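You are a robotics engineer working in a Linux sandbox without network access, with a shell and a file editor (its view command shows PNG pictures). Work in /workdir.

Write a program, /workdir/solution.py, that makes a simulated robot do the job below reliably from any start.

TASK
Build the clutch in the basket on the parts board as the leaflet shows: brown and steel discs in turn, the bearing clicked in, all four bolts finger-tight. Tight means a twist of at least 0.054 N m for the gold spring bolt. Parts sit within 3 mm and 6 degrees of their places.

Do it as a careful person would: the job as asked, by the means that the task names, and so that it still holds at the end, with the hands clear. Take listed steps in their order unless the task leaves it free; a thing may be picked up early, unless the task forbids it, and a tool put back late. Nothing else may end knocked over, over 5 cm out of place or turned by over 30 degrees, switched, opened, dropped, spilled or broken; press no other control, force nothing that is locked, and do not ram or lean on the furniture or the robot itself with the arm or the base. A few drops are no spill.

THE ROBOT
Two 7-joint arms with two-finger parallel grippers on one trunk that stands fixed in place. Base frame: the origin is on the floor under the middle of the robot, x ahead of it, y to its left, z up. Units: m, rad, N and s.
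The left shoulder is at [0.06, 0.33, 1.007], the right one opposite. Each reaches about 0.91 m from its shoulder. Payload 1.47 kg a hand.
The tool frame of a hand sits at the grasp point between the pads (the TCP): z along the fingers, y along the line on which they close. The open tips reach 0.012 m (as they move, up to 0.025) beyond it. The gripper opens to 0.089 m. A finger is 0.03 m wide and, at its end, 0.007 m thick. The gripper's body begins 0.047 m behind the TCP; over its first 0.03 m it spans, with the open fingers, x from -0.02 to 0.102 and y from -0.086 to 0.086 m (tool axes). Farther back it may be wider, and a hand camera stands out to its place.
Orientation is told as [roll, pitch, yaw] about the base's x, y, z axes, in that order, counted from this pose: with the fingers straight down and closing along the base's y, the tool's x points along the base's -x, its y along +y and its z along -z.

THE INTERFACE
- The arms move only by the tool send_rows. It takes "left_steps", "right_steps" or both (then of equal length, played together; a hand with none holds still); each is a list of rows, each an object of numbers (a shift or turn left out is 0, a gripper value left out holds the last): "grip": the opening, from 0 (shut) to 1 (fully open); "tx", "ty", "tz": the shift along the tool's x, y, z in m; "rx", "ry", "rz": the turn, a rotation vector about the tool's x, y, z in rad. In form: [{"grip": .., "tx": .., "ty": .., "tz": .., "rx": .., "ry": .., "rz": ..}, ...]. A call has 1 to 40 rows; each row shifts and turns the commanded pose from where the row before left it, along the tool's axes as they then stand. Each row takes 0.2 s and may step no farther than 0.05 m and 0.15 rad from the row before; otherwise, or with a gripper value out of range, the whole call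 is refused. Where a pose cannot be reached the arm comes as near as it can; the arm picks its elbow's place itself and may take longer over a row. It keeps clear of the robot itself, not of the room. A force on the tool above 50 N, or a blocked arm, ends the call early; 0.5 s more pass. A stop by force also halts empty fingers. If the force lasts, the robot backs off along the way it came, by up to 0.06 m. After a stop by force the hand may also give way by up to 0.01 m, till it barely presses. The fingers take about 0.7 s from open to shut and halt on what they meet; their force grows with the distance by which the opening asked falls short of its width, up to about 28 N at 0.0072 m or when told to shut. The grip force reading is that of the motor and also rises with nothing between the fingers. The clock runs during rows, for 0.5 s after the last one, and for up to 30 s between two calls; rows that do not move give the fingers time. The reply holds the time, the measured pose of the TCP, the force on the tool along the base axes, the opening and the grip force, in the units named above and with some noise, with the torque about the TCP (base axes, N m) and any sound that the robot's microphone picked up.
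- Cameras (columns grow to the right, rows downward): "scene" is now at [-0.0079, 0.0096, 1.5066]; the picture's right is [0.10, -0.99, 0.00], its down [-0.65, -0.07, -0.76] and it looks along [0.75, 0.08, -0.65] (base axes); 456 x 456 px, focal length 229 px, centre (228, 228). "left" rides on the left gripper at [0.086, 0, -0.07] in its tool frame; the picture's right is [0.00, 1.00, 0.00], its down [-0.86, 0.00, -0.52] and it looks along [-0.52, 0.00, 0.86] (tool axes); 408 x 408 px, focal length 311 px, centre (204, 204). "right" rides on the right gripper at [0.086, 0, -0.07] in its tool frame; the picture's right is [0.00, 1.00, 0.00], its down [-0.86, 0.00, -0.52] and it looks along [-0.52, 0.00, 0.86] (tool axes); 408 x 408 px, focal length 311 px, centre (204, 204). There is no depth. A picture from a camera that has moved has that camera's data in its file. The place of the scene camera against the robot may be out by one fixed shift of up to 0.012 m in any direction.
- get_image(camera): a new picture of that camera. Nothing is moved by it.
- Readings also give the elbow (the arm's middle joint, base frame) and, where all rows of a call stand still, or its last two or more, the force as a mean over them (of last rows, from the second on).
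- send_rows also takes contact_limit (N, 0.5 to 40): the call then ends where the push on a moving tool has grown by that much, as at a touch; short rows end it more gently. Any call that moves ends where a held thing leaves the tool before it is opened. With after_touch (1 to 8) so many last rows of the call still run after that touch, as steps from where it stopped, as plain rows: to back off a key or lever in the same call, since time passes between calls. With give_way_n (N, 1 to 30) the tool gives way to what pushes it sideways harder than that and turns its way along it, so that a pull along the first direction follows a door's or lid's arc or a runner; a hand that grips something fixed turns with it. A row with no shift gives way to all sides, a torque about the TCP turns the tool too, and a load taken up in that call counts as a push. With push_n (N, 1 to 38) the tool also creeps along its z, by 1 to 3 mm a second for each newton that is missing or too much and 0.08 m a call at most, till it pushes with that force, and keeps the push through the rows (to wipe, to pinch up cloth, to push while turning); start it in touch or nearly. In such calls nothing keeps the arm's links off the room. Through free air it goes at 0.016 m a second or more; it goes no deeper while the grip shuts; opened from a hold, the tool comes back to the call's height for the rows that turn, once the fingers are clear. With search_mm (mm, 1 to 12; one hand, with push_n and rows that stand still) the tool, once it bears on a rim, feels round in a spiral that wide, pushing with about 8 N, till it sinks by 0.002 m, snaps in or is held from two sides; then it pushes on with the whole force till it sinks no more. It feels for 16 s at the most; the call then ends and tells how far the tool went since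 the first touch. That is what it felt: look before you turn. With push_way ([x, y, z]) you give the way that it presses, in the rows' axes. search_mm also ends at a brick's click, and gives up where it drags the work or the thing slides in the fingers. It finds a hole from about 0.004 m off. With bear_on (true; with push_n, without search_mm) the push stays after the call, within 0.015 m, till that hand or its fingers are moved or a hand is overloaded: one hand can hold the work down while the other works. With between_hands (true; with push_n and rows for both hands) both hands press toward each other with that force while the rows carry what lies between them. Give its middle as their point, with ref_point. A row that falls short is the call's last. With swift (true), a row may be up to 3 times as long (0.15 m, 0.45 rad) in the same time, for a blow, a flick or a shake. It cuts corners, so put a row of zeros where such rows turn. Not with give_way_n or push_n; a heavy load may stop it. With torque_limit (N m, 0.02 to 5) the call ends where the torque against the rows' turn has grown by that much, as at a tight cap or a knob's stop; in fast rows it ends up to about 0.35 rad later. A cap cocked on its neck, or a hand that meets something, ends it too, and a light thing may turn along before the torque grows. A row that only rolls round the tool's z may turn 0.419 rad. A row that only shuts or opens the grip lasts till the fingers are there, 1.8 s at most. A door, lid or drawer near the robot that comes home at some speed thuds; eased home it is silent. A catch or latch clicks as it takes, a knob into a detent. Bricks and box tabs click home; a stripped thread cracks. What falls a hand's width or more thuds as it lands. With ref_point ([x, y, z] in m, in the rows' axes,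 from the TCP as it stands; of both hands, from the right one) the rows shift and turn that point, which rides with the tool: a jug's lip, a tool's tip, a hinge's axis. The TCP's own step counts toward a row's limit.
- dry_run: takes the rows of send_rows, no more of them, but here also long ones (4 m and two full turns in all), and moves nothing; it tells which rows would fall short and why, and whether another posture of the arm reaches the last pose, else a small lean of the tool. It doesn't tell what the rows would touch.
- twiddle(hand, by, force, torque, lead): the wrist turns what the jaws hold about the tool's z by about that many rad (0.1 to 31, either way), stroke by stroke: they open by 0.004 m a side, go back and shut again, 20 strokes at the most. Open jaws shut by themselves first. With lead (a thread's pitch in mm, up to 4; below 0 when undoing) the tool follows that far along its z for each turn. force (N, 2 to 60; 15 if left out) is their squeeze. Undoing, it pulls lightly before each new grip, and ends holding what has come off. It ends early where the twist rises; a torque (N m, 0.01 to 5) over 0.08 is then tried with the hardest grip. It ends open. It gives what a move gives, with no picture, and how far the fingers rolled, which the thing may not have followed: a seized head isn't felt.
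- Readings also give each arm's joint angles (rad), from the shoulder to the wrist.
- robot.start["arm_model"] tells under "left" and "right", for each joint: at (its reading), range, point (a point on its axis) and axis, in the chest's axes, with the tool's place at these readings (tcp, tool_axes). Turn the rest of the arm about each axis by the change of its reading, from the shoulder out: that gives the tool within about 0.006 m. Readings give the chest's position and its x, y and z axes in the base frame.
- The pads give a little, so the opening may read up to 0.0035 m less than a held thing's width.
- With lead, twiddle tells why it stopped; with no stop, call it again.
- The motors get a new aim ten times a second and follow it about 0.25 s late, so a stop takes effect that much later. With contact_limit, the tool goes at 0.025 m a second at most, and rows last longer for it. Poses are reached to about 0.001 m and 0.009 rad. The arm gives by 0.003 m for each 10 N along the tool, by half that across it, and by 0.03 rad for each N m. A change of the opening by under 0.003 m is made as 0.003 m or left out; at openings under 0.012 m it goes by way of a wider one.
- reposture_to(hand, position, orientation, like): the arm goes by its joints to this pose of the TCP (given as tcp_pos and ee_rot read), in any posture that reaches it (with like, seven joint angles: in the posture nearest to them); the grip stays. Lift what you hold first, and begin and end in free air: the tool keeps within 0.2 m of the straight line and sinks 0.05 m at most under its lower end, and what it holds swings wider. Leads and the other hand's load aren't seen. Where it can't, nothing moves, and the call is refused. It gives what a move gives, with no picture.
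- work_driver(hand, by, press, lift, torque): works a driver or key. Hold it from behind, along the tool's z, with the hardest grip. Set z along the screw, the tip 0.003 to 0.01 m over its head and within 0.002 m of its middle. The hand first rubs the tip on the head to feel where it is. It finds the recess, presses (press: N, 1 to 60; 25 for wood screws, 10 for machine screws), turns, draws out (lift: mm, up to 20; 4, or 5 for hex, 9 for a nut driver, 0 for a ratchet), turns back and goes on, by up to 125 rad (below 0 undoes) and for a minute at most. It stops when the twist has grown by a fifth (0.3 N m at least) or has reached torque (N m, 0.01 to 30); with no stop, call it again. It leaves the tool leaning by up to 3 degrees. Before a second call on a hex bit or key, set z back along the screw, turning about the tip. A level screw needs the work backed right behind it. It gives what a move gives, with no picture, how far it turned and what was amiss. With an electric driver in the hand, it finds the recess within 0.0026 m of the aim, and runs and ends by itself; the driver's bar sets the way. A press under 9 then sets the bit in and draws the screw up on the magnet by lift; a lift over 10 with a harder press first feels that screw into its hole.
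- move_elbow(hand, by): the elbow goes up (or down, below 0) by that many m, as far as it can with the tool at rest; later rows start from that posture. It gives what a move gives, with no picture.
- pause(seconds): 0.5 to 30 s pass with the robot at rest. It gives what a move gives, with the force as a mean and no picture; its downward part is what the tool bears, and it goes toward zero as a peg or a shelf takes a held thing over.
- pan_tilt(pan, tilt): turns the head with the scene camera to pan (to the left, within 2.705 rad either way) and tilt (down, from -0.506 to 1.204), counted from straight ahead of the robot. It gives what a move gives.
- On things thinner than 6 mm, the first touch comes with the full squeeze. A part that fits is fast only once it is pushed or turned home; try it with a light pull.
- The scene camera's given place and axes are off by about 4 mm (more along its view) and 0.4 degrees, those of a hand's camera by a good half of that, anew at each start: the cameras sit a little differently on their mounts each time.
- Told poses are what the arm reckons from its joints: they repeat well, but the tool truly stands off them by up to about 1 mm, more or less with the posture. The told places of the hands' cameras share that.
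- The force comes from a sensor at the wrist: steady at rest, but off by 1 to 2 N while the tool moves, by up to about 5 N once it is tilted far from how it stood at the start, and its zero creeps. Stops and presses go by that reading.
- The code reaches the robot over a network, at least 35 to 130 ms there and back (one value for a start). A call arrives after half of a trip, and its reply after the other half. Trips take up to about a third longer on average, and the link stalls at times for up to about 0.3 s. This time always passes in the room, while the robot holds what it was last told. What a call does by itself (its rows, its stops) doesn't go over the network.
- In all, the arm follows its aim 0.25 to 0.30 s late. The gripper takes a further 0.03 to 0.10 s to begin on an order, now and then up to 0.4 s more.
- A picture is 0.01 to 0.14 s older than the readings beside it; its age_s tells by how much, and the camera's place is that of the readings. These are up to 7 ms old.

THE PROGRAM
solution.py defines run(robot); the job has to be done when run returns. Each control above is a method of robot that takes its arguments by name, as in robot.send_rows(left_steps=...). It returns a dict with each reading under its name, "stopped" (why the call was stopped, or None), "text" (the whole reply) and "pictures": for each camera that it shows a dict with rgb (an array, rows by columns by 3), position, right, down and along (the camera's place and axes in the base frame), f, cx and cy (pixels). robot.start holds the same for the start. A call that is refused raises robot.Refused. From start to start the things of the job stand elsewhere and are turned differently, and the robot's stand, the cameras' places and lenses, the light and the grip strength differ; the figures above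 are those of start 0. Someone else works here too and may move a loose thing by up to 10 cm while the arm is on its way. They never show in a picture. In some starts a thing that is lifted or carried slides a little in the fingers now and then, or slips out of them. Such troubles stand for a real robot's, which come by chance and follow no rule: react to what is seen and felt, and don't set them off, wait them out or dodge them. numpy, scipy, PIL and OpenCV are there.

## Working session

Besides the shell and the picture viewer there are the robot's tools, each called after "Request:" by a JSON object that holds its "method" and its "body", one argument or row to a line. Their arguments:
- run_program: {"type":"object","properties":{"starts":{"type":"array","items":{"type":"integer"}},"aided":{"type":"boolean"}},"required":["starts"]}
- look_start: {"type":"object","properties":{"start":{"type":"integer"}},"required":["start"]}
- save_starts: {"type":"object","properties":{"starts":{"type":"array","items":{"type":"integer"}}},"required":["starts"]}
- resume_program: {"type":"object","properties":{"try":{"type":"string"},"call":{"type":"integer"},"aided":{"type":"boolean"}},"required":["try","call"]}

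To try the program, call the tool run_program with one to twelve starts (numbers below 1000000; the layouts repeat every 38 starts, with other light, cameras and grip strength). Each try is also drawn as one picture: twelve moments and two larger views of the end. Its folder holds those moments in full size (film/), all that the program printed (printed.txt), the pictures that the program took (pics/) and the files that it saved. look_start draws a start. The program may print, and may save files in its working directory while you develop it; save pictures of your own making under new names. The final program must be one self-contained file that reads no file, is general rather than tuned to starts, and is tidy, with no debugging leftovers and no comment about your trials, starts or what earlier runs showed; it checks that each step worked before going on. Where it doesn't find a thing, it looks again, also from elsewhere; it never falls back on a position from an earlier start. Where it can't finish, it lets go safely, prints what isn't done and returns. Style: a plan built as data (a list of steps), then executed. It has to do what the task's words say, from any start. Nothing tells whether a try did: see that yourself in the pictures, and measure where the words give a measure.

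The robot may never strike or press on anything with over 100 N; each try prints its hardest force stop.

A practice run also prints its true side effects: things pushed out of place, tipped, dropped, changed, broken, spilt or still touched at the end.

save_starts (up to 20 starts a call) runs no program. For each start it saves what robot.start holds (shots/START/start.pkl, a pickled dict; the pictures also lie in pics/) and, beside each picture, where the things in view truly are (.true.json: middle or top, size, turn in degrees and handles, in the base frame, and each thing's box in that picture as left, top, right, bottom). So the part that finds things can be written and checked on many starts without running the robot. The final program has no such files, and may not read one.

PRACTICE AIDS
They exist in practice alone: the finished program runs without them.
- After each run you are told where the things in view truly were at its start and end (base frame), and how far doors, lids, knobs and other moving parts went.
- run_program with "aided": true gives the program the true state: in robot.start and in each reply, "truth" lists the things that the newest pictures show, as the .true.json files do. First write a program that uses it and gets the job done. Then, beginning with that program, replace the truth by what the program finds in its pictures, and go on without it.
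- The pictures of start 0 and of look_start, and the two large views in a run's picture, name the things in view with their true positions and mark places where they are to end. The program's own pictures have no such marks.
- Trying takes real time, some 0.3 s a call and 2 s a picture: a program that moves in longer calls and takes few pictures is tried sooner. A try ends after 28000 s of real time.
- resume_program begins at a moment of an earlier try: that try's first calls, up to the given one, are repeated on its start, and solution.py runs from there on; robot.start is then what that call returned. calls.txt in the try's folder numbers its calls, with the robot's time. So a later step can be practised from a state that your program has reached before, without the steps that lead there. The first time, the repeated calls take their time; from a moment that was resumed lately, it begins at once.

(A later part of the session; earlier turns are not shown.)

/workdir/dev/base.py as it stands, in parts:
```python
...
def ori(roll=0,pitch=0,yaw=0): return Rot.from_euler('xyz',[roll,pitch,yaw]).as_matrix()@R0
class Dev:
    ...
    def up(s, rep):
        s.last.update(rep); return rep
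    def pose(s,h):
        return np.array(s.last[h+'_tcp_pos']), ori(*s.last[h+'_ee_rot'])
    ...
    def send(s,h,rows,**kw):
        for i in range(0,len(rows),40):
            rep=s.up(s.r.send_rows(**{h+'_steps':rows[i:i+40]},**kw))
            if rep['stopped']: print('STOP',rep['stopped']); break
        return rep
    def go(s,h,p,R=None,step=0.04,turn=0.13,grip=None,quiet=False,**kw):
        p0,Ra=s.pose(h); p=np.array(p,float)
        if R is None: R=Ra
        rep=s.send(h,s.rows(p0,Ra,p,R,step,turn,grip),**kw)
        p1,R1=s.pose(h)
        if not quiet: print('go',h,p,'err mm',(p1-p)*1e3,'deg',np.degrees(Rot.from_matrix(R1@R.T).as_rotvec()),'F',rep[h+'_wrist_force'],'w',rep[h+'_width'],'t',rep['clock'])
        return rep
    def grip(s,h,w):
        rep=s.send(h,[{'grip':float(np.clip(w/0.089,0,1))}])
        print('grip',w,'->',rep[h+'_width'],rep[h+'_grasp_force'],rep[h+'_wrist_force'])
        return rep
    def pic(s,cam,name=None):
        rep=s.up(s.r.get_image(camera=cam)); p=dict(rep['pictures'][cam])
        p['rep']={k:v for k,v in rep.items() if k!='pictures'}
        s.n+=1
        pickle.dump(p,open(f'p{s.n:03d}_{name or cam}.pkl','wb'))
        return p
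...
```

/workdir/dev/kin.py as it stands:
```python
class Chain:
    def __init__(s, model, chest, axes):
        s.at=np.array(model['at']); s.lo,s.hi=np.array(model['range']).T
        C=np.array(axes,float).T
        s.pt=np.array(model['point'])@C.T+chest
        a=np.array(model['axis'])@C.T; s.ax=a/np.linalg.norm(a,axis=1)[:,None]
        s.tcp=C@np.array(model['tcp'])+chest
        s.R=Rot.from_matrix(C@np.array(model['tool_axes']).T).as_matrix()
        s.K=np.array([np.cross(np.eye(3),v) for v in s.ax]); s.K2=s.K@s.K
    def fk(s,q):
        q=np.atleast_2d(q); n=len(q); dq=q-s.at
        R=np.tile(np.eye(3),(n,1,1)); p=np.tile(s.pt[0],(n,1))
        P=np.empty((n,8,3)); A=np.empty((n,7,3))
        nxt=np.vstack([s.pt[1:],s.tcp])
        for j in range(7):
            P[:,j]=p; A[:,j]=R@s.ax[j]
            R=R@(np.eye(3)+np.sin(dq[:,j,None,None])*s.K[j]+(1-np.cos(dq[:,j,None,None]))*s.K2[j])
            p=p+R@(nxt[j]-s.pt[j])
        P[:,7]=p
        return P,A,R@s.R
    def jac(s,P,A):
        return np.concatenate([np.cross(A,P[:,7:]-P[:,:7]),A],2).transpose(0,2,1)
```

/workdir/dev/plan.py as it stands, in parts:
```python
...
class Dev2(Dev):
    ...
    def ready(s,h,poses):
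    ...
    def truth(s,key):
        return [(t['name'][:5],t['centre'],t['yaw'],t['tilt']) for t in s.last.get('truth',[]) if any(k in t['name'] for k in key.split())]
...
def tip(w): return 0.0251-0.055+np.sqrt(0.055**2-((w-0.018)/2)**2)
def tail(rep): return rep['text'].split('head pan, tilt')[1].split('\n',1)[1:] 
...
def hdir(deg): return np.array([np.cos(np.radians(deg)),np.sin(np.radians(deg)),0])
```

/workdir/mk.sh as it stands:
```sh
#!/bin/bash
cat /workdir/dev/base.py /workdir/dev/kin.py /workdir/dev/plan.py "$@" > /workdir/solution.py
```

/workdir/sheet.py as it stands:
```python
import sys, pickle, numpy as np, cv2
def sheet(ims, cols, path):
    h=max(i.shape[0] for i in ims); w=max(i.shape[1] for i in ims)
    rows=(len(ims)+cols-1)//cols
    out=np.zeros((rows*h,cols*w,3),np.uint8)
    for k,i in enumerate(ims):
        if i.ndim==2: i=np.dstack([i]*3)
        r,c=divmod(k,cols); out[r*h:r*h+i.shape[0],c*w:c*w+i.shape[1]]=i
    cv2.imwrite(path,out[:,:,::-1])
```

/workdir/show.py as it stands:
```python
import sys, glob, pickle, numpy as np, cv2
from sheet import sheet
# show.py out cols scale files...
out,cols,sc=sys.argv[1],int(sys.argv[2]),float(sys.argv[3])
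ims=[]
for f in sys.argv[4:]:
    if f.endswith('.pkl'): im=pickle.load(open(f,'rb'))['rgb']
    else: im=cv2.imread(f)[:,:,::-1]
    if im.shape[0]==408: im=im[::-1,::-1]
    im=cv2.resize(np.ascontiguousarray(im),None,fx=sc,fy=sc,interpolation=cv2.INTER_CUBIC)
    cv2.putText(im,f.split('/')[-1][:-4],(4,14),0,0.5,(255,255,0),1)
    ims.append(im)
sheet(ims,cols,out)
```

Request:
{"method": "resume_program", "body": {
  "try": "016_start2",
  "call": 174,
  "aided": true
}}

```text
start 2: the program ran to its end; ended at 336 s after 45 calls; force stops 0; side effects: none; picture: runs/018_start2/film.png
truly, at the start (base frame, m): brown friction disc middle [0.407, 0.248, 0.81], turned -90.0 degrees; steel clutch disc middle [0.551, 0.248, 0.805], turned -90.0 degrees; brown friction disc middle [0.443, 0.248, 0.81], turned -90.0 degrees; steel clutch disc middle [0.587, 0.248, 0.805], turned -90.0 degrees; brown friction disc middle [0.479, 0.248, 0.81], turned -90.0 degrees; steel clutch disc middle [0.623, 0.248, 0.805], turned -90.0 degrees; brown friction disc middle [0.515, 0.248, 0.81], turned -90.0 degrees; four-cup pressure plate middle [0.585, -0.14, 0.765], turned -90.0 degrees; red clutch spring middle [0.385, -0.159, 0.766], turned -63.0 degrees; red clutch spring middle [0.67, -0.098, 0.754], turned -12.0 degrees; red clutch spring middle [0.464, -0.182, 0.766], turned -179.0 degrees; red clutch spring middle [0.564, -0.33, 0.754], turned 23.0 degrees; black lifter pin middle [0.481, -0.309, 0.761], turned 10.0 degrees; gold spring bolt middle [0.395, 0.034, 0.763], turned 127.0 degrees; gold spring bolt middle [0.72, -0.24, 0.751], turned 67.0 degrees; gold spring bolt middle [0.517, -0.061, 0.763], turned -166.0 degrees
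truly, at the end (base frame, m): brown friction disc middle [0.525, 0.041, 0.775], turned -135.0 degrees; brown friction disc middle [0.525, 0.041, 0.78], turned -90.0 degrees; brown friction disc middle [0.525, 0.041, 0.784], turned -135.0 degrees; brown friction disc middle [0.526, 0.041, 0.789], turned -90.0 degrees; four-cup pressure plate middle [0.526, 0.042, 0.791], turned -90.0 degrees; red clutch spring middle [0.385, -0.159, 0.766], turned -63.0 degrees; red clutch spring middle [0.67, -0.098, 0.754], turned -12.0 degrees; red clutch spring middle [0.464, -0.182, 0.766], turned -179.0 degrees; red clutch spring middle [0.564, -0.33, 0.754], turned 23.0 degrees; gold spring bolt middle [0.395, 0.034, 0.763], turned 127.0 degrees; gold spring bolt middle [0.72, -0.24, 0.751], turned 67.0 degrees; gold spring bolt middle [0.517, -0.061, 0.763], turned -166.0 degrees; gold spring bolt middle [0.529, -0.261, 0.763], turned -173.0 degrees; blue release bearing middle [0.526, 0.042, 0.802], turned 80.0 degrees; clutch basket with hub middle [0.526, 0.041, 0.782], turned -90.0 degrees; clutch parts board middle [0.515, 0.01, 0.758], turned -90.0 degrees
61] cost 0.11 direct 0.14
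go right [ 0.56  -0.14   0.825] err mm [0.     0.8    0.4456] deg [-0.0002 -0.1621 -0.1256] F [-0.4, 0.2, -0.8] w 0.04 t 296.0
go right [ 0.56  -0.14   0.781] err mm [ 0.2    -0.2    -0.6544] deg [ 0.2026  0.0405 -0.0113] F [-0.1, -0.2, -0.2] w 0.0396 t 297.7
grip 0 -> 0.0256 27.8 [0.1, -0.3, -0.1]
go right [ 0.56  -0.14   0.855] err mm [-0.4    -0.2    -0.4544] deg [-0.2026  0.2026 -0.0111] F [0.3, -0.3, -0.7] w 0.0256 t 300.0
[('blue ', [0.56, -0.14, 0.831], 78.0, 0)]
go right [0.525  0.0405 0.855 ] err mm [ 0.7     0.4    -0.2544] deg [-0.081  -0.081  -0.0111] F [0.0, -0.6, -0.6] w 0.0256 t 303.1
go right [0.525  0.0405 0.84  ] err mm [-0.3     0.5     0.9456] deg [ 0.2028 -0.2024  0.1034] F [-0.1, -0.2, -0.4] w 0.0256 t 304.0
STOP stopped in row 8 (right hand): the force on the tool changed by as much as was asked; the commanded pose now lies on the row's line, as far along as the tool got
go right [0.525  0.0405 0.825 ] err mm [-0.3    -0.1     4.1456] deg [0.1621 0.0001 0.1033] F [0.3, 0.2, 0.5] w 0.0256 t 306.3
[('blue ', [0.525, 0.041, 0.805], 78.0, 0)] tips 0.80414564739239
grip 0.03 -> 0.0288 0.0 [-0.8, -0.8, -0.1]
go right [0.525 0.04  0.865] err mm [-0.1     0.     -0.4544] deg [0.1621 0.0001 0.1033] F [-0.4, -0.6, -0.7] w 0.0295 t 310.0
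[('blue ', [0.525, 0.041, 0.803], 80.0, 0)]
grip 0 -> 0.0 22.7 [-0.5, -0.4, -0.6]
go right [0.525  0.04   0.8394] err mm [ 0.2     0.3    -0.5586] deg [-0.2865  0.0005 -0.2058] F [-0.2, -0.1, -0.6] w 0.0 t 314.8
STOP stopped in row 7 (right hand): the force on the tool changed by as much as was asked; the commanded pose now lies on the row's line, as far along as the tool got
go right [0.525  0.04   0.8244] err mm [0.5    0.5    7.0414] deg [-0.2865  0.0007 -0.2631] F [-0.3, -0.3, 0.1] w 0.0 t 316.8
tips 0.8070413601349978
10 [] [-3.1, -3.1, 9.7] 0.8067413601349978 [('four-', [0.525, 0.041, 0.791], -90.0, 0), ('blue ', [0.526, 0.041, 0.803], 80.0, 0)]
20 [] [-7.8, -5.9, 20.4] 0.8066413601349978 [('four-', [0.526, 0.041, 0.791], -90.0, 0), ('blue ', [0.526, 0.041, 0.803], 80.0, 0)]
30 ['heard: snap'] [-12.8, -10.0, 31.6] 0.8058413601349979 [('four-', [0.526, 0.042, 0.791], -90.0, 0), ('blue ', [0.526, 0.042, 0.802], 80.0, 0)]
go right [0.525  0.04   0.8944] err mm [ -1.3     -1.1    -20.7586] deg [-0.229   0.1721 -0.0909] F [-0.5, -0.5, -1.2] w 0.0 t 332.5
[('four-', [0.526, 0.042, 0.791], -90.0, 0), ('blue ', [0.526, 0.042, 0.802], 80.0, 0)]
grip 0.089 -> 0.0888 0.0 [-0.4, -0.3, -0.4]
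```

```bash
cd /workdir && tail -1 runs/018_start2/calls.txt; cat > dev/e12.py <<'EOF'
def T(d,key,cam=None):
    if cam: d.pic(cam,'t')
    d.up(d.r.pause(seconds=.5)); return [t for t in d.truth(key) if t[1][2]>0.785]
def run(robot):
    d=Dev2(robot)
    B=np.array([0.526,0.041,0]); h='right'; Z=np.array([0,0,1.])
    at=lambda c,z,w:np.array(c)*[1,1,0]+[0,0,z+tip(w)]
    for c,az in zip([[0.464,-0.182,0.766],[0.385,-0.159,0.766],[0.67,-0.098,0.754],[0.564,-0.33,0.754]],[45,135,225,315]):
        P=B+hdir(az)*0.027
        R=ori(yaw=np.radians(az%180+90 if az%180<90 else az%180+90)-np.pi/2+(np.pi if az%180<90 else 0))
        d.grip(h,0.03); d.ready(h,[(at(c,0.85,.017),R),(at(c,0.77,.017),R),(at(P,0.83,.017),R)])
        d.go(h,at(c,c[2]+0.006,.017),R,step=0.02,quiet=1); d.grip(h,0)
        d.go(h,at(c,0.845,.017),R,quiet=1); d.go(h,at(P,0.845,.017),R,quiet=1); d.go(h,at(P,0.834,.017),R,quiet=1)
        d.go(h,at(P,0.808,.017),R,step=0.003,contact_limit=3)
        d.grip(h,0.023); d.go(h,at(P,0.85,.017),R,quiet=1); print('RES',T(d,'red','left'))
EOF
./mk.sh dev/e12.py
```

```text
219 335.8 s get_image
```

Request:
{"method": "resume_program", "body": {
  "try": "018_start2",
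  "call": 219,
  "aided": true
}}

```text
start 2: the program ran to its end; ended at 409 s after 48 calls; force stops 0; side effects: none; picture: runs/019_start2/film.png
truly, at the start (base frame, m): brown friction disc middle [0.407, 0.248, 0.81], turned -90.0 degrees; steel clutch disc middle [0.551, 0.248, 0.805], turned -90.0 degrees; brown friction disc middle [0.443, 0.248, 0.81], turned -90.0 degrees; steel clutch disc middle [0.587, 0.248, 0.805], turned -90.0 degrees; brown friction disc middle [0.479, 0.248, 0.81], turned -90.0 degrees; steel clutch disc middle [0.623, 0.248, 0.805], turned -90.0 degrees; brown friction disc middle [0.515, 0.248, 0.81], turned -90.0 degrees; four-cup pressure plate middle [0.585, -0.14, 0.765], turned -90.0 degrees; red clutch spring middle [0.385, -0.159, 0.766], turned -63.0 degrees; red clutch spring middle [0.67, -0.098, 0.754], turned -12.0 degrees; red clutch spring middle [0.464, -0.182, 0.766], turned -179.0 degrees; red clutch spring middle [0.564, -0.33, 0.754], turned 23.0 degrees; black lifter pin middle [0.481, -0.309, 0.761], turned 10.0 degrees; gold spring bolt middle [0.395, 0.034, 0.763], turned 127.0 degrees; gold spring bolt middle [0.72, -0.24, 0.751], turned 67.0 degrees; gold spring bolt middle [0.517, -0.061, 0.763], turned -166.0 degrees
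truly, at the end (base frame, m): brown friction disc middle [0.525, 0.041, 0.775], turned -135.0 degrees; brown friction disc middle [0.525, 0.041, 0.78], turned -90.0 degrees; brown friction disc middle [0.525, 0.041, 0.784], turned -135.0 degrees; brown friction disc middle [0.526, 0.041, 0.789], turned -90.0 degrees; four-cup pressure plate middle [0.526, 0.041, 0.791], turned -90.0 degrees; red clutch spring middle [0.507, 0.061, 0.794], turned -63.0 degrees; red clutch spring middle [0.506, 0.022, 0.794], turned -15.0 degrees; red clutch spring middle [0.545, 0.06, 0.794], turned -171.0 degrees; red clutch spring middle [0.545, 0.022, 0.803], turned 32.0 degrees; gold spring bolt middle [0.395, 0.034, 0.763], turned 127.0 degrees; gold spring bolt middle [0.72, -0.24, 0.751], turned 67.0 degrees; gold spring bolt middle [0.517, -0.061, 0.763], turned -166.0 degrees; blue release bearing middle [0.526, 0.041, 0.802], turned 80.0 degrees; clutch basket with hub middle [0.526, 0.041, 0.782], turned -90.0 degrees; clutch parts board middle [0.515, 0.01, 0.758], turned -90.0 degrees; clutch leaflet middle [0.832, 0.045, 0.873], turned -98.0 degrees
-0.4, -0.5, -0.1] w 0.0304 t 339.3
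grip 0 -> 0.0176 28.3 [-0.5, -0.3, 0.1]
STOP stopped in row 9 (right hand): the force on the tool changed by as much as was asked; the commanded pose now lies on the row's line, as far along as the tool got
go right [0.5451 0.0601 0.8331] err mm [ 0.2081 -0.5919  1.8023] deg [-0.2031  0.5265  0.1247] F [0.1, -0.3, -0.3] w 0.0176 t 349.3
grip 0.023 -> 0.0228 0.0 [-0.3, -0.5, -0.3]
RES [('red c', [0.545, 0.06, 0.794], -171.0, 0)]
grip 0.03 -> 0.0295 0.2 [-0.2, -0.4, -0.2]
ready right [ 0.5677 -0.2075 -0.0833  2.5471 -0.0239  0.8015  1.2881] cost 0.15 direct 0.18
go right [ 0.385  -0.159   0.8751] err mm [ 0.1    -1.1    -0.5977] deg [ 0.0418 -0.3645  0.3905] F [-0.5, -0.3, -0.2] w 0.0295 t 357.4
grip 0 -> 0.0181 28.0 [-0.2, -0.2, -0.5]
go right [0.5069 0.0601 0.8331] err mm [ 0.3919 -0.1919  0.3023] deg [-0.081   0.081  -0.0111] F [-0.3, -0.6, -0.4] w 0.0181 t 368.3
grip 0.023 -> 0.0228 0.1 [-0.4, -0.5, -0.3]
RES [('red c', [0.507, 0.061, 0.794], -63.0, 0), ('red c', [0.545, 0.06, 0.794], -171.0, 0)]
grip 0.03 -> 0.03 0.1 [-0.1, -0.6, -0.1]
ready right [ 0.3336  0.7201  0.0445  1.2766 -0.0321  1.1455 -0.4051] cost 0.28 direct 0.28
go right [ 0.67   -0.098   0.8751] err mm [ 0.2    -0.5     0.0023] deg [ 0.1213 -0.2837 -0.1037] F [0.1, -0.2, -0.4] w 0.03 t 376.4
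grip 0 -> 0.0181 27.7 [-0.2, -0.4, 0.6]
go right [0.5069 0.0219 0.8331] err mm [ 0.1919 -0.2081  0.9023] deg [ 0.2036  0.364  -0.333 ] F [-0.1, -0.7, -0.3] w 0.0181 t 387.5
grip 0.023 -> 0.0228 0.1 [-0.3, -0.3, -0.1]
RES [('red c', [0.507, 0.061, 0.794], -63.0, 0), ('red c', [0.506, 0.022, 0.794], -15.0, 0), ('red c', [0.545, 0.06, 0.794], -171.0, 0)]
grip 0.03 -> 0.03 0.0 [-0.2, -0.2, -0.2]
ready right [ 0.1698  0.2233 -0.1784  2.045   0.0511  0.8774  0.7484] cost 0.16 direct 0.16
go right [ 0.564  -0.33    0.8751] err mm [-0.6    -0.3     0.2023] deg [ 0.3646  0.0405 -0.0117] F [0.0, -0.4, -0.1] w 0.03 t 395.6
grip 0 -> 0.0176 27.9 [-0.6, -0.1, -0.1]
STOP stopped in row 4 (right hand): the force on the tool changed by as much as was asked; the commanded pose now lies on the row's line, as far along as the tool got
go right [0.5451 0.0219 0.8331] err mm [ 0.2081 -0.5081 20.2023] deg [ 0.081  -0.081  -0.0111] F [-0.2, -0.6, -0.6] w 0.0172 t 405.1
grip 0.023 -> 0.0224 0.0 [-0.3, -0.5, -0.5]
RES [('red c', [0.507, 0.061, 0.794], -63.0, 0), ('red c', [0.506, 0.022, 0.794], -15.0, 0), ('red c', [0.545, 0.06, 0.794], -171.0, 0), ('red c', [0.545, 0.022, 0.803], 32.0, 5)]
```

```bash
cd /workdir && tail -1 runs/019_start2/calls.txt; cat > dev/e13.py <<'EOF'
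def T(d,key,cam=None):
    if cam: d.pic(cam,'t')
    d.up(d.r.pause(seconds=.5)); return [t for t in d.truth(key) if t[1][2]>0.785]
def run(robot):
    d=Dev2(robot)
    B=np.array([0.526,0.041,0]); h='right'; Z=np.array([0,0,1.])
    at=lambda c,z,w:np.array(c)*[1,1,0]+[0,0,z+tip(w)]
    P=B+hdir(315)*0.027; R=d.pose(h)[1]
    d.grip(h,0); d.go(h,at(P,0.825,0),R,quiet=1); d.go(h,at(P,0.805,0),R,step=0.003,contact_limit=4); print('tips',d.pose(h)[0][2]-tip(0))
    d.go(h,at(P,0.86,0),R,quiet=1); print(T(d,'red','left')[-1:])
    for c,az in zip([[0.517,-0.061,0.763]],[315]):
        P=B+hdir(az)*0.027
        R=ori(yaw=np.radians(az%180+90 if az%180<90 else az%180+90)-np.pi/2+(np.pi if az%180<90 else 0))
        d.grip(h,0.022); d.ready(h,[(at(c,0.85,.01),R),(at(c,0.77,.01),R),(at(P,0.83,.01),R)])
        d.go(h,at(c,0.768,.01),R,step=0.02,quiet=1); d.grip(h,0)
        d.go(h,at(c,0.84,.01),R,quiet=1); print(T(d,'gold',h)); d.go(h,at(P,0.84,.01),R,quiet=1); d.go(h,at(P,0.83,.01),R,quiet=1)
        d.go(h,at(P,0.808,.01),R,step=0.002,contact_limit=3); print('tips',d.pose(h)[0][2]-tip(.01),T(d,'gold','left'))
        rep=d.send(h,[{}]*10,push_n=4); print('tips',d.pose(h)[0][2]-tip(.01),T(d,'gold'),tail(rep))
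        for i in range(4):
            rep=d.up(robot.twiddle(hand=h,by=15,lead=1.0,torque=0.08))
            print('TW',d.pose(h)[0][2]-tip(.01),rep['stopped'],tail(rep),rep['clock'],T(d,'gold','left'))
        print([k for k in rep])
EOF
./mk.sh dev/e13.py
```

```text
267 408.6 s pause
```

Request:
{"method": "resume_program", "body": {
  "try": "019_start2",
  "call": 267,
  "aided": true
}}

```text
start 2: the program ran to its end; ended at 599 s after 32 calls; force stops 0; side effects: none; picture: runs/020_start2/film.png
truly, at the start (base frame, m): brown friction disc middle [0.407, 0.248, 0.81], turned -90.0 degrees; steel clutch disc middle [0.551, 0.248, 0.805], turned -90.0 degrees; brown friction disc middle [0.443, 0.248, 0.81], turned -90.0 degrees; steel clutch disc middle [0.587, 0.248, 0.805], turned -90.0 degrees; brown friction disc middle [0.479, 0.248, 0.81], turned -90.0 degrees; steel clutch disc middle [0.623, 0.248, 0.805], turned -90.0 degrees; brown friction disc middle [0.515, 0.248, 0.81], turned -90.0 degrees; four-cup pressure plate middle [0.585, -0.14, 0.765], turned -90.0 degrees; red clutch spring middle [0.385, -0.159, 0.766], turned -63.0 degrees; red clutch spring middle [0.67, -0.098, 0.754], turned -12.0 degrees; red clutch spring middle [0.464, -0.182, 0.766], turned -179.0 degrees; red clutch spring middle [0.564, -0.33, 0.754], turned 23.0 degrees; black lifter pin middle [0.481, -0.309, 0.761], turned 10.0 degrees; gold spring bolt middle [0.395, 0.034, 0.763], turned 127.0 degrees; gold spring bolt middle [0.72, -0.24, 0.751], turned 67.0 degrees; gold spring bolt middle [0.517, -0.061, 0.763], turned -166.0 degrees
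truly, at the end (base frame, m): brown friction disc middle [0.525, 0.041, 0.775], turned -135.0 degrees; brown friction disc middle [0.526, 0.041, 0.78], turned -90.0 degrees; brown friction disc middle [0.526, 0.04, 0.784], turned -135.0 degrees; brown friction disc middle [0.526, 0.041, 0.789], turned -90.0 degrees; four-cup pressure plate middle [0.526, 0.041, 0.791], turned -90.0 degrees; red clutch spring middle [0.507, 0.06, 0.794], turned -63.0 degrees; red clutch spring middle [0.507, 0.022, 0.794], turned -15.0 degrees; red clutch spring middle [0.545, 0.059, 0.794], turned -172.0 degrees; red clutch spring middle [0.545, 0.021, 0.794], turned 25.0 degrees; black lifter pin middle [0.481, -0.309, 0.761], turned 10.0 degrees; gold spring bolt middle [0.395, 0.034, 0.763], turned 127.0 degrees; gold spring bolt middle [0.72, -0.24, 0.751], turned 67.0 degrees; gold spring bolt middle [0.545, 0.021, 0.808], turned 170.0 degrees; blue release bearing middle [0.526, 0.041, 0.802], turned 80.0 degrees; clutch basket with hub middle [0.526, 0.04, 0.782], turned -90.0 degrees; clutch parts board middle [0.515, 0.01, 0.758], turned -90.0 degrees
grip 0 -> 0.0 22.7 [-0.4, -0.2, -0.6]
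STOP stopped in row 5 (right hand): the force on the tool changed by as much as was asked; the commanded pose now lies on the row's line, as far along as the tool got
go right [0.5451 0.0219 0.8294] err mm [ 0.5081 -0.4081 12.7414] deg [-0.2025  0.2026  0.0006] F [-0.2, -0.1, 0.6] w 0.0 t 412.8
tips 0.8177413601349978
[('red c', [0.545, 0.022, 0.803], 33.0, 5)]
grip 0.022 -> 0.022 0.0 [-0.5, -0.5, -0.3]
ready right [ 0.5456  0.2993 -0.0148  1.9346  0.0056  0.9077  1.3134] cost 0.16 direct 0.16
go right [ 0.517 -0.061  0.875] err mm [-0.2     0.3     0.0456] deg [-0.0405 -0.2026 -0.011 ] F [-0.4, -0.4, -0.4] w 0.022 t 418.0
grip 0 -> 0.0099 27.7 [0.0, -0.3, -0.1]
[('gold ', [0.518, -0.06, 0.835], -166.0, 1)]
STOP stopped in row 6 (right hand): the force on the tool changed by as much as was asked; the commanded pose now lies on the row's line, as far along as the tool got
go right [0.5451 0.0219 0.833 ] err mm [-0.4919 -0.2081 14.0456] deg [0.     0.     0.1034] F [-0.1, -0.8, 0.2] w 0.0099 t 427.5
tips 0.82204564739239 [('gold ', [0.545, 0.022, 0.817], -166.0, 1)]
tips 0.8219456473923901 [('gold ', [0.545, 0.022, 0.817], -166.0, 1)] []
TW 0.8176456473923901 None ['fingers rolled: 14.992\nstrokes: 7'] 490.4 [('gold ', [0.545, 0.021, 0.812], 56.0, 0)]
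TW 0.8156456473923901 None ['fingers rolled: 14.992\nstrokes: 6'] 540.6 [('gold ', [0.545, 0.021, 0.81], -83.0, 0)]
TW 0.8145456473923901 the twist at the wrist rose to the torque asked for ['fingers rolled: 7.627\nstrokes: 5\nstopped: the twist at the wrist rose to the torque asked for'] 585.1 [('gold ', [0.545, 0.021, 0.808], 171.0, 0)]
TW 0.8144456473923901 the twist at the wrist rose to the torque asked for ['fingers rolled: 0.017\nstrokes: 2\nstopped: the twist at the wrist rose to the torque asked for'] 597.1 [('gold ', [0.545, 0.021, 0.808], 170.0, 0)]
['stopped', 'text', 'clock', 'left_tcp_pos', 'left_ee_rot', 'left_wrist_force', 'left_mean force', 'left_ft_torque', 'left_width', 'left_grasp_force', 'left_joint angles', 'left_elbow', 'right_tcp_pos', 'right_ee_rot', 'right_wrist_force', 'right_mean force', 'right_ft_torque', 'right_width', 'right_grasp_force', 'right_joint angles', 'right_elbow', 'chest position', 'chest axes', 'head pan, tilt', 'fingers rolled', 'strokes', 'truth', 'pictures']
```

```bash
cd /workdir && head -c 2200 runs/020_start2/printed.txt
```

```text
grip 0 -> 0.0 22.7 [-0.4, -0.2, -0.6]
STOP stopped in row 5 (right hand): the force on the tool changed by as much as was asked; the commanded pose now lies on the row's line, as far along as the tool got
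go right [0.5451 0.0219 0.8294] err mm [ 0.5081 -0.4081 12.7414] deg [-0.2025  0.2026  0.0006] F [-0.2, -0.1, 0.6] w 0.0 t 412.8
tips 0.8177413601349978
[('red c', [0.545, 0.022, 0.803], 33.0, 5)]
grip 0.022 -> 0.022 0.0 [-0.5, -0.5, -0.3]
ready right [ 0.5456  0.2993 -0.0148  1.9346  0.0056  0.9077  1.3134] cost 0.16 direct 0.16
go right [ 0.517 -0.061  0.875] err mm [-0.2     0.3     0.0456] deg [-0.0405 -0.2026 -0.011 ] F [-0.4, -0.4, -0.4] w 0.022 t 418.0
grip 0 -> 0.0099 27.7 [0.0, -0.3, -0.1]
[('gold ', [0.518, -0.06, 0.835], -166.0, 1)]
STOP stopped in row 6 (right hand): the force on the tool changed by as much as was asked; the commanded pose now lies on the row's line, as far along as the tool got
go right [0.5451 0.0219 0.833 ] err mm [-0.4919 -0.2081 14.0456] deg [0.     0.     0.1034] F [-0.1, -0.8, 0.2] w 0.0099 t 427.5
tips 0.82204564739239 [('gold ', [0.545, 0.022, 0.817], -166.0, 1)]
tips 0.8219456473923901 [('gold ', [0.545, 0.022, 0.817], -166.0, 1)] []
TW 0.8176456473923901 None ['fingers rolled: 14.992\nstrokes: 7'] 490.4 [('gold ', [0.545, 0.021, 0.812], 56.0, 0)]
TW 0.8156456473923901 None ['fingers rolled: 14.992\nstrokes: 6'] 540.6 [('gold ', [0.545, 0.021, 0.81], -83.0, 0)]
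TW 0.8145456473923901 the twist at the wrist rose to the torque asked for ['fingers rolled: 7.627\nstrokes: 5\nstopped: the twist at the wrist rose to the torque asked for'] 585.1 [('gold ', [0.545, 0.021, 0.808], 171.0, 0)]
TW 0.8144456473923901 the twist at the wrist rose to the torque asked for ['fingers rolled: 0.017\nstrokes: 2\nstopped: the twist at the wrist rose to the torque asked for'] 597.1 [('gold ', [0.545, 0.021, 0.808], 170.0, 0)]
['stopped', 'text', 'clock', 'left_tcp_pos', 'left_ee_rot', 'left_wrist_force', 'left_mean force', 'left_ft_torque', 'left_width', 'left_grasp_force', 'left_joint angles', 'left_elbow', 'right_tcp_pos', 'right_ee_rot', 'right_wrist_force', 'right_mean force', 'right_ft_torque', 'right_width', 'right_grasp_force', 'right_join
```

```bash
cd /workdir && tail -1 runs/020_start2/calls.txt; cat > dev/e14.py <<'EOF'
def T(d,key,cam=None):
    if cam: d.pic(cam,'t')
    d.up(d.r.pause(seconds=.5)); return [t for t in d.truth(key) if t[1][2]>0.785]
def run(robot):
    d=Dev2(robot)
    B=np.array([0.526,0.0405,0]); h='right'; Z=np.array([0,0,1.])
    at=lambda c,z,w:np.array(c)*[1,1,0]+[0,0,z+tip(w)]
    d.go(h,d.pose(h)[0]+Z*0.04,quiet=1)
    for c,az,e in zip([[0.529,-0.261,0.763],[0.395,0.034,0.763]],[225,135],[0.0015,0.003]):
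        P=B+hdir(az)*0.027+[e,0,0]
        R=ori(yaw=np.radians(az))
        d.grip(h,0.022); d.ready(h,[(at(c,0.85,.01),R),(at(c,0.77,.01),R),(at(P,0.83,.01),R)])
        d.go(h,at(c,0.768,.01),R,step=0.02,quiet=1); d.grip(h,0)
        d.go(h,at(c,0.84,.01),R,quiet=1); d.go(h,at(P,0.84,.01),R,quiet=1); d.go(h,at(P,0.83,.01),R,quiet=1)
        d.go(h,at(P,0.808,.01),R,step=0.002,contact_limit=3); print('tips',d.pose(h)[0][2]-tip(.01),T(d,'gold','left'))
        rep=d.send(h,[{}]*10,push_n=5,search_mm=4); print('search',d.pose(h)[0]-at(P,0,0.01),T(d,'gold'),tail(rep),rep['clock'],rep[h+'_wrist_force'])
        d.grip(h,0.018); d.go(h,at(P,0.86,.01),R); print('REL',T(d,'gold','left'))
    c=[0.481,-0.309,0.761]; P=B; R=ori(yaw=np.radians(135))
    d.grip(h,0.026); d.ready(h,[(at(c,0.85,.01),R),(at(c,0.77,.01),R),(at(P,0.83,.01),R)])
    d.go(h,at(c,0.765,.01),R,step=0.02,quiet=1); d.grip(h,0)
    d.go(h,at(c,0.845,.01),R,quiet=1); d.go(h,at(P,0.845,.01),R,quiet=1); d.go(h,at(P,0.825,.01),R,quiet=1)
    d.go(h,at(P,0.805,.01),R,step=0.002,contact_limit=3); print('tips',d.pose(h)[0][2]-tip(.01),T(d,'pin','left'))
    d.grip(h,0.018); d.go(h,at(P,0.87,.01),R); print('REL',T(d,'pin','left')); d.grip(h,0.089); d.pic(h)
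EOF
./mk.sh dev/e14.py
```

```text
299 598.5 s pause
```

Request:
{"method": "resume_program", "body": {
  "try": "020_start2",
  "call": 299,
  "aided": true
}}

```text
start 2: the program ran to its end; ended at 676 s after 49 calls; force stops 0; side effects: none; picture: runs/021_start2/film.png
truly, at the start (base frame, m): brown friction disc middle [0.407, 0.248, 0.81], turned -90.0 degrees; steel clutch disc middle [0.551, 0.248, 0.805], turned -90.0 degrees; brown friction disc middle [0.443, 0.248, 0.81], turned -90.0 degrees; steel clutch disc middle [0.587, 0.248, 0.805], turned -90.0 degrees; brown friction disc middle [0.479, 0.248, 0.81], turned -90.0 degrees; steel clutch disc middle [0.623, 0.248, 0.805], turned -90.0 degrees; brown friction disc middle [0.515, 0.248, 0.81], turned -90.0 degrees; four-cup pressure plate middle [0.585, -0.14, 0.765], turned -90.0 degrees; red clutch spring middle [0.385, -0.159, 0.766], turned -63.0 degrees; red clutch spring middle [0.67, -0.098, 0.754], turned -12.0 degrees; red clutch spring middle [0.464, -0.182, 0.766], turned -179.0 degrees; red clutch spring middle [0.564, -0.33, 0.754], turned 23.0 degrees; black lifter pin middle [0.481, -0.309, 0.761], turned 10.0 degrees; gold spring bolt middle [0.395, 0.034, 0.763], turned 127.0 degrees; gold spring bolt middle [0.72, -0.24, 0.751], turned 67.0 degrees; gold spring bolt middle [0.517, -0.061, 0.763], turned -166.0 degrees
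truly, at the end (base frame, m): brown friction disc middle [0.524, 0.04, 0.775], turned -134.0 degrees; brown friction disc middle [0.524, 0.04, 0.78], turned -89.0 degrees; brown friction disc middle [0.524, 0.039, 0.784], turned -135.0 degrees; steel clutch disc middle [0.526, 0.04, 0.786], turned -121.0 degrees; brown friction disc middle [0.525, 0.04, 0.789], turned -89.0 degrees; four-cup pressure plate middle [0.525, 0.04, 0.791], turned -90.0 degrees; red clutch spring middle [0.505, 0.058, 0.794], turned -62.0 degrees; red clutch spring middle [0.506, 0.021, 0.794], turned -14.0 degrees; red clutch spring middle [0.543, 0.059, 0.794], turned -171.0 degrees; red clutch spring middle [0.544, 0.02, 0.794], turned 26.0 degrees; black lifter pin middle [0.527, 0.037, 0.812], turned 9.0 degrees; gold spring bolt middle [0.528, 0.076, 0.803], turned 119.0 degrees; gold spring bolt middle [0.72, -0.24, 0.751], turned 67.0 degrees; gold spring bolt middle [0.544, 0.02, 0.808], turned 170.0 degrees; gold spring bolt middle [0.506, 0.02, 0.814], turned 166.0 degrees; blue release bearing middle [0.525, 0.04, 0.802], turned 81.0 degrees
6, -0.4, -0.7] w 0.0181 t 623.9
REL [('gold ', [0.544, 0.02, 0.808], 170.0, 0), ('gold ', [0.506, 0.02, 0.814], 166.0, 0)]
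grip 0.022 -> 0.022 0.1 [-0.5, -0.5, -0.6]
ready right [ 0.6566  0.195   0.177   2.0833 -0.0447  0.8668  1.6447] cost 0.16 direct 0.15
go right [0.395 0.034 0.875] err mm [-0.1     0.7    -0.3544] deg [ 0.0811 -0.081   0.1034] F [-0.5, -0.3, -0.6] w 0.022 t 629.5
grip 0 -> 0.0104 27.8 [-0.5, -0.3, -0.3]
STOP stopped in row 5 (right hand): the force on the tool changed by as much as was asked; the commanded pose now lies on the row's line, as far along as the tool got
go right [0.5099 0.0596 0.833 ] err mm [-0.3081  0.0081 17.6456] deg [ 0.2831 -0.2841 -0.183 ] F [-0.1, -0.4, 0.0] w 0.0099 t 637.6
tips 0.8256456473923901 [('gold ', [0.51, 0.06, 0.82], 133.0, 1), ('gold ', [0.544, 0.02, 0.808], 170.0, 0)]
STOP stopped in row 10 (right hand): it sank and bears again, or is held from two sides; the commanded pose is now the measured one
search [0.0041 0.0064 0.8139] [('gold ', [0.516, 0.065, 0.81], 135.0, 17), ('gold ', [0.544, 0.02, 0.808], 170.0, 0)] ['stopped in row 10 (right hand): it sank and bears again, or is held from two sides; the commanded pose is now the measured one'] 651.6 [-0.1, -0.2, 0.3]
grip 0.018 -> 0.0181 0.1 [-0.3, -0.5, -0.6]
go right [0.5099 0.0596 0.885 ] err mm [-0.1081 -0.3919  0.1456] deg [ 0.2025 -0.3646 -0.0107] F [-0.2, -0.4, -0.8] w 0.0181 t 655.1
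REL [('gold ', [0.528, 0.076, 0.803], 119.0, 122), ('gold ', [0.544, 0.02, 0.808], 170.0, 0), ('gold ', [0.506, 0.02, 0.814], 166.0, 0)]
grip 0.026 -> 0.026 0.1 [-0.2, -0.6, -0.6]
ready right [ 0.2603 -0.0304 -0.2101  2.3602 -0.0087  0.8112  0.8417] cost 0.15 direct 0.15
go right [ 0.481 -0.309  0.875] err mm [-1.3     0.4     0.4456] deg [-0.0405 -0.1215 -0.0111] F [-0.4, -0.7, -0.5] w 0.026 t 660.5
grip 0 -> 0.0136 27.7 [-0.5, -0.4, -0.3]
STOP stopped in row 5 (right hand): the force on the tool changed by as much as was asked; the commanded pose now lies on the row's line, as far along as the tool got
go right [0.526  0.0405 0.83  ] err mm [-0.9     0.6    14.7456] deg [ 0.2026  0.3646 -0.0107] F [-0.1, -0.1, -0.4] w 0.0136 t 669.7
tips 0.8197456473923901 [('black', [0.525, 0.042, 0.816], 10.0, 1)]
grip 0.018 -> 0.0176 0.0 [-0.4, -0.2, -0.5]
go right [0.526  0.0405 0.895 ] err mm [ 0.     -0.9    -0.4544] deg [ 0.2025 -0.2027 -0.0684] F [-0.4, -0.6, -0.8] w 0.0176 t 673.2
REL [('black', [0.527, 0.037, 0.812], 9.0, 37)]
grip 0.089 -> 0.0888 0.0 [-0.1, -0.6, -0.1]
```

```bash
cd /workdir; grep -E "^(tips|search|REL|grip 0 )" runs/021_start2/printed.txt; python show.py v/a.png 3 1.5 runs/021_start2/p00[1-7]*
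```

```text
grip 0 -> 0.0116 27.9 [-0.4, -0.6, -0.2]
tips 0.8195456473923901 [('gold ', [0.545, 0.021, 0.808], 170.0, 0), ('gold ', [0.507, 0.021, 0.814], -176.0, 0)]
search [-0.0013 -0.0007  0.8193] [('gold ', [0.544, 0.02, 0.808], 170.0, 0), ('gold ', [0.506, 0.02, 0.814], 166.0, 0)] ['stopped in row 10 (right hand): it sank and bears again, or is held from two sides; the commanded pose is now the measured one'] 620.5 [0.0, 0.1, 0.2]
REL [('gold ', [0.544, 0.02, 0.808], 170.0, 0), ('gold ', [0.506, 0.02, 0.814], 166.0, 0)]
grip 0 -> 0.0104 27.8 [-0.5, -0.3, -0.3]
tips 0.8256456473923901 [('gold ', [0.51, 0.06, 0.82], 133.0, 1), ('gold ', [0.544, 0.02, 0.808], 170.0, 0)]
search [0.0041 0.0064 0.8139] [('gold ', [0.516, 0.065, 0.81], 135.0, 17), ('gold ', [0.544, 0.02, 0.808], 170.0, 0)] ['stopped in row 10 (right hand): it sank and bears again, or is held from two sides; the commanded pose is now the measured one'] 651.6 [-0.1, -0.2, 0.3]
REL [('gold ', [0.528, 0.076, 0.803], 119.0, 122), ('gold ', [0.544, 0.02, 0.808], 170.0, 0), ('gold ', [0.506, 0.02, 0.814], 166.0, 0)]
grip 0 -> 0.0136 27.7 [-0.5, -0.4, -0.3]
tips 0.8197456473923901 [('black', [0.525, 0.042, 0.816], 10.0, 1)]
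REL [('black', [0.527, 0.037, 0.812], 9.0, 37)]
```

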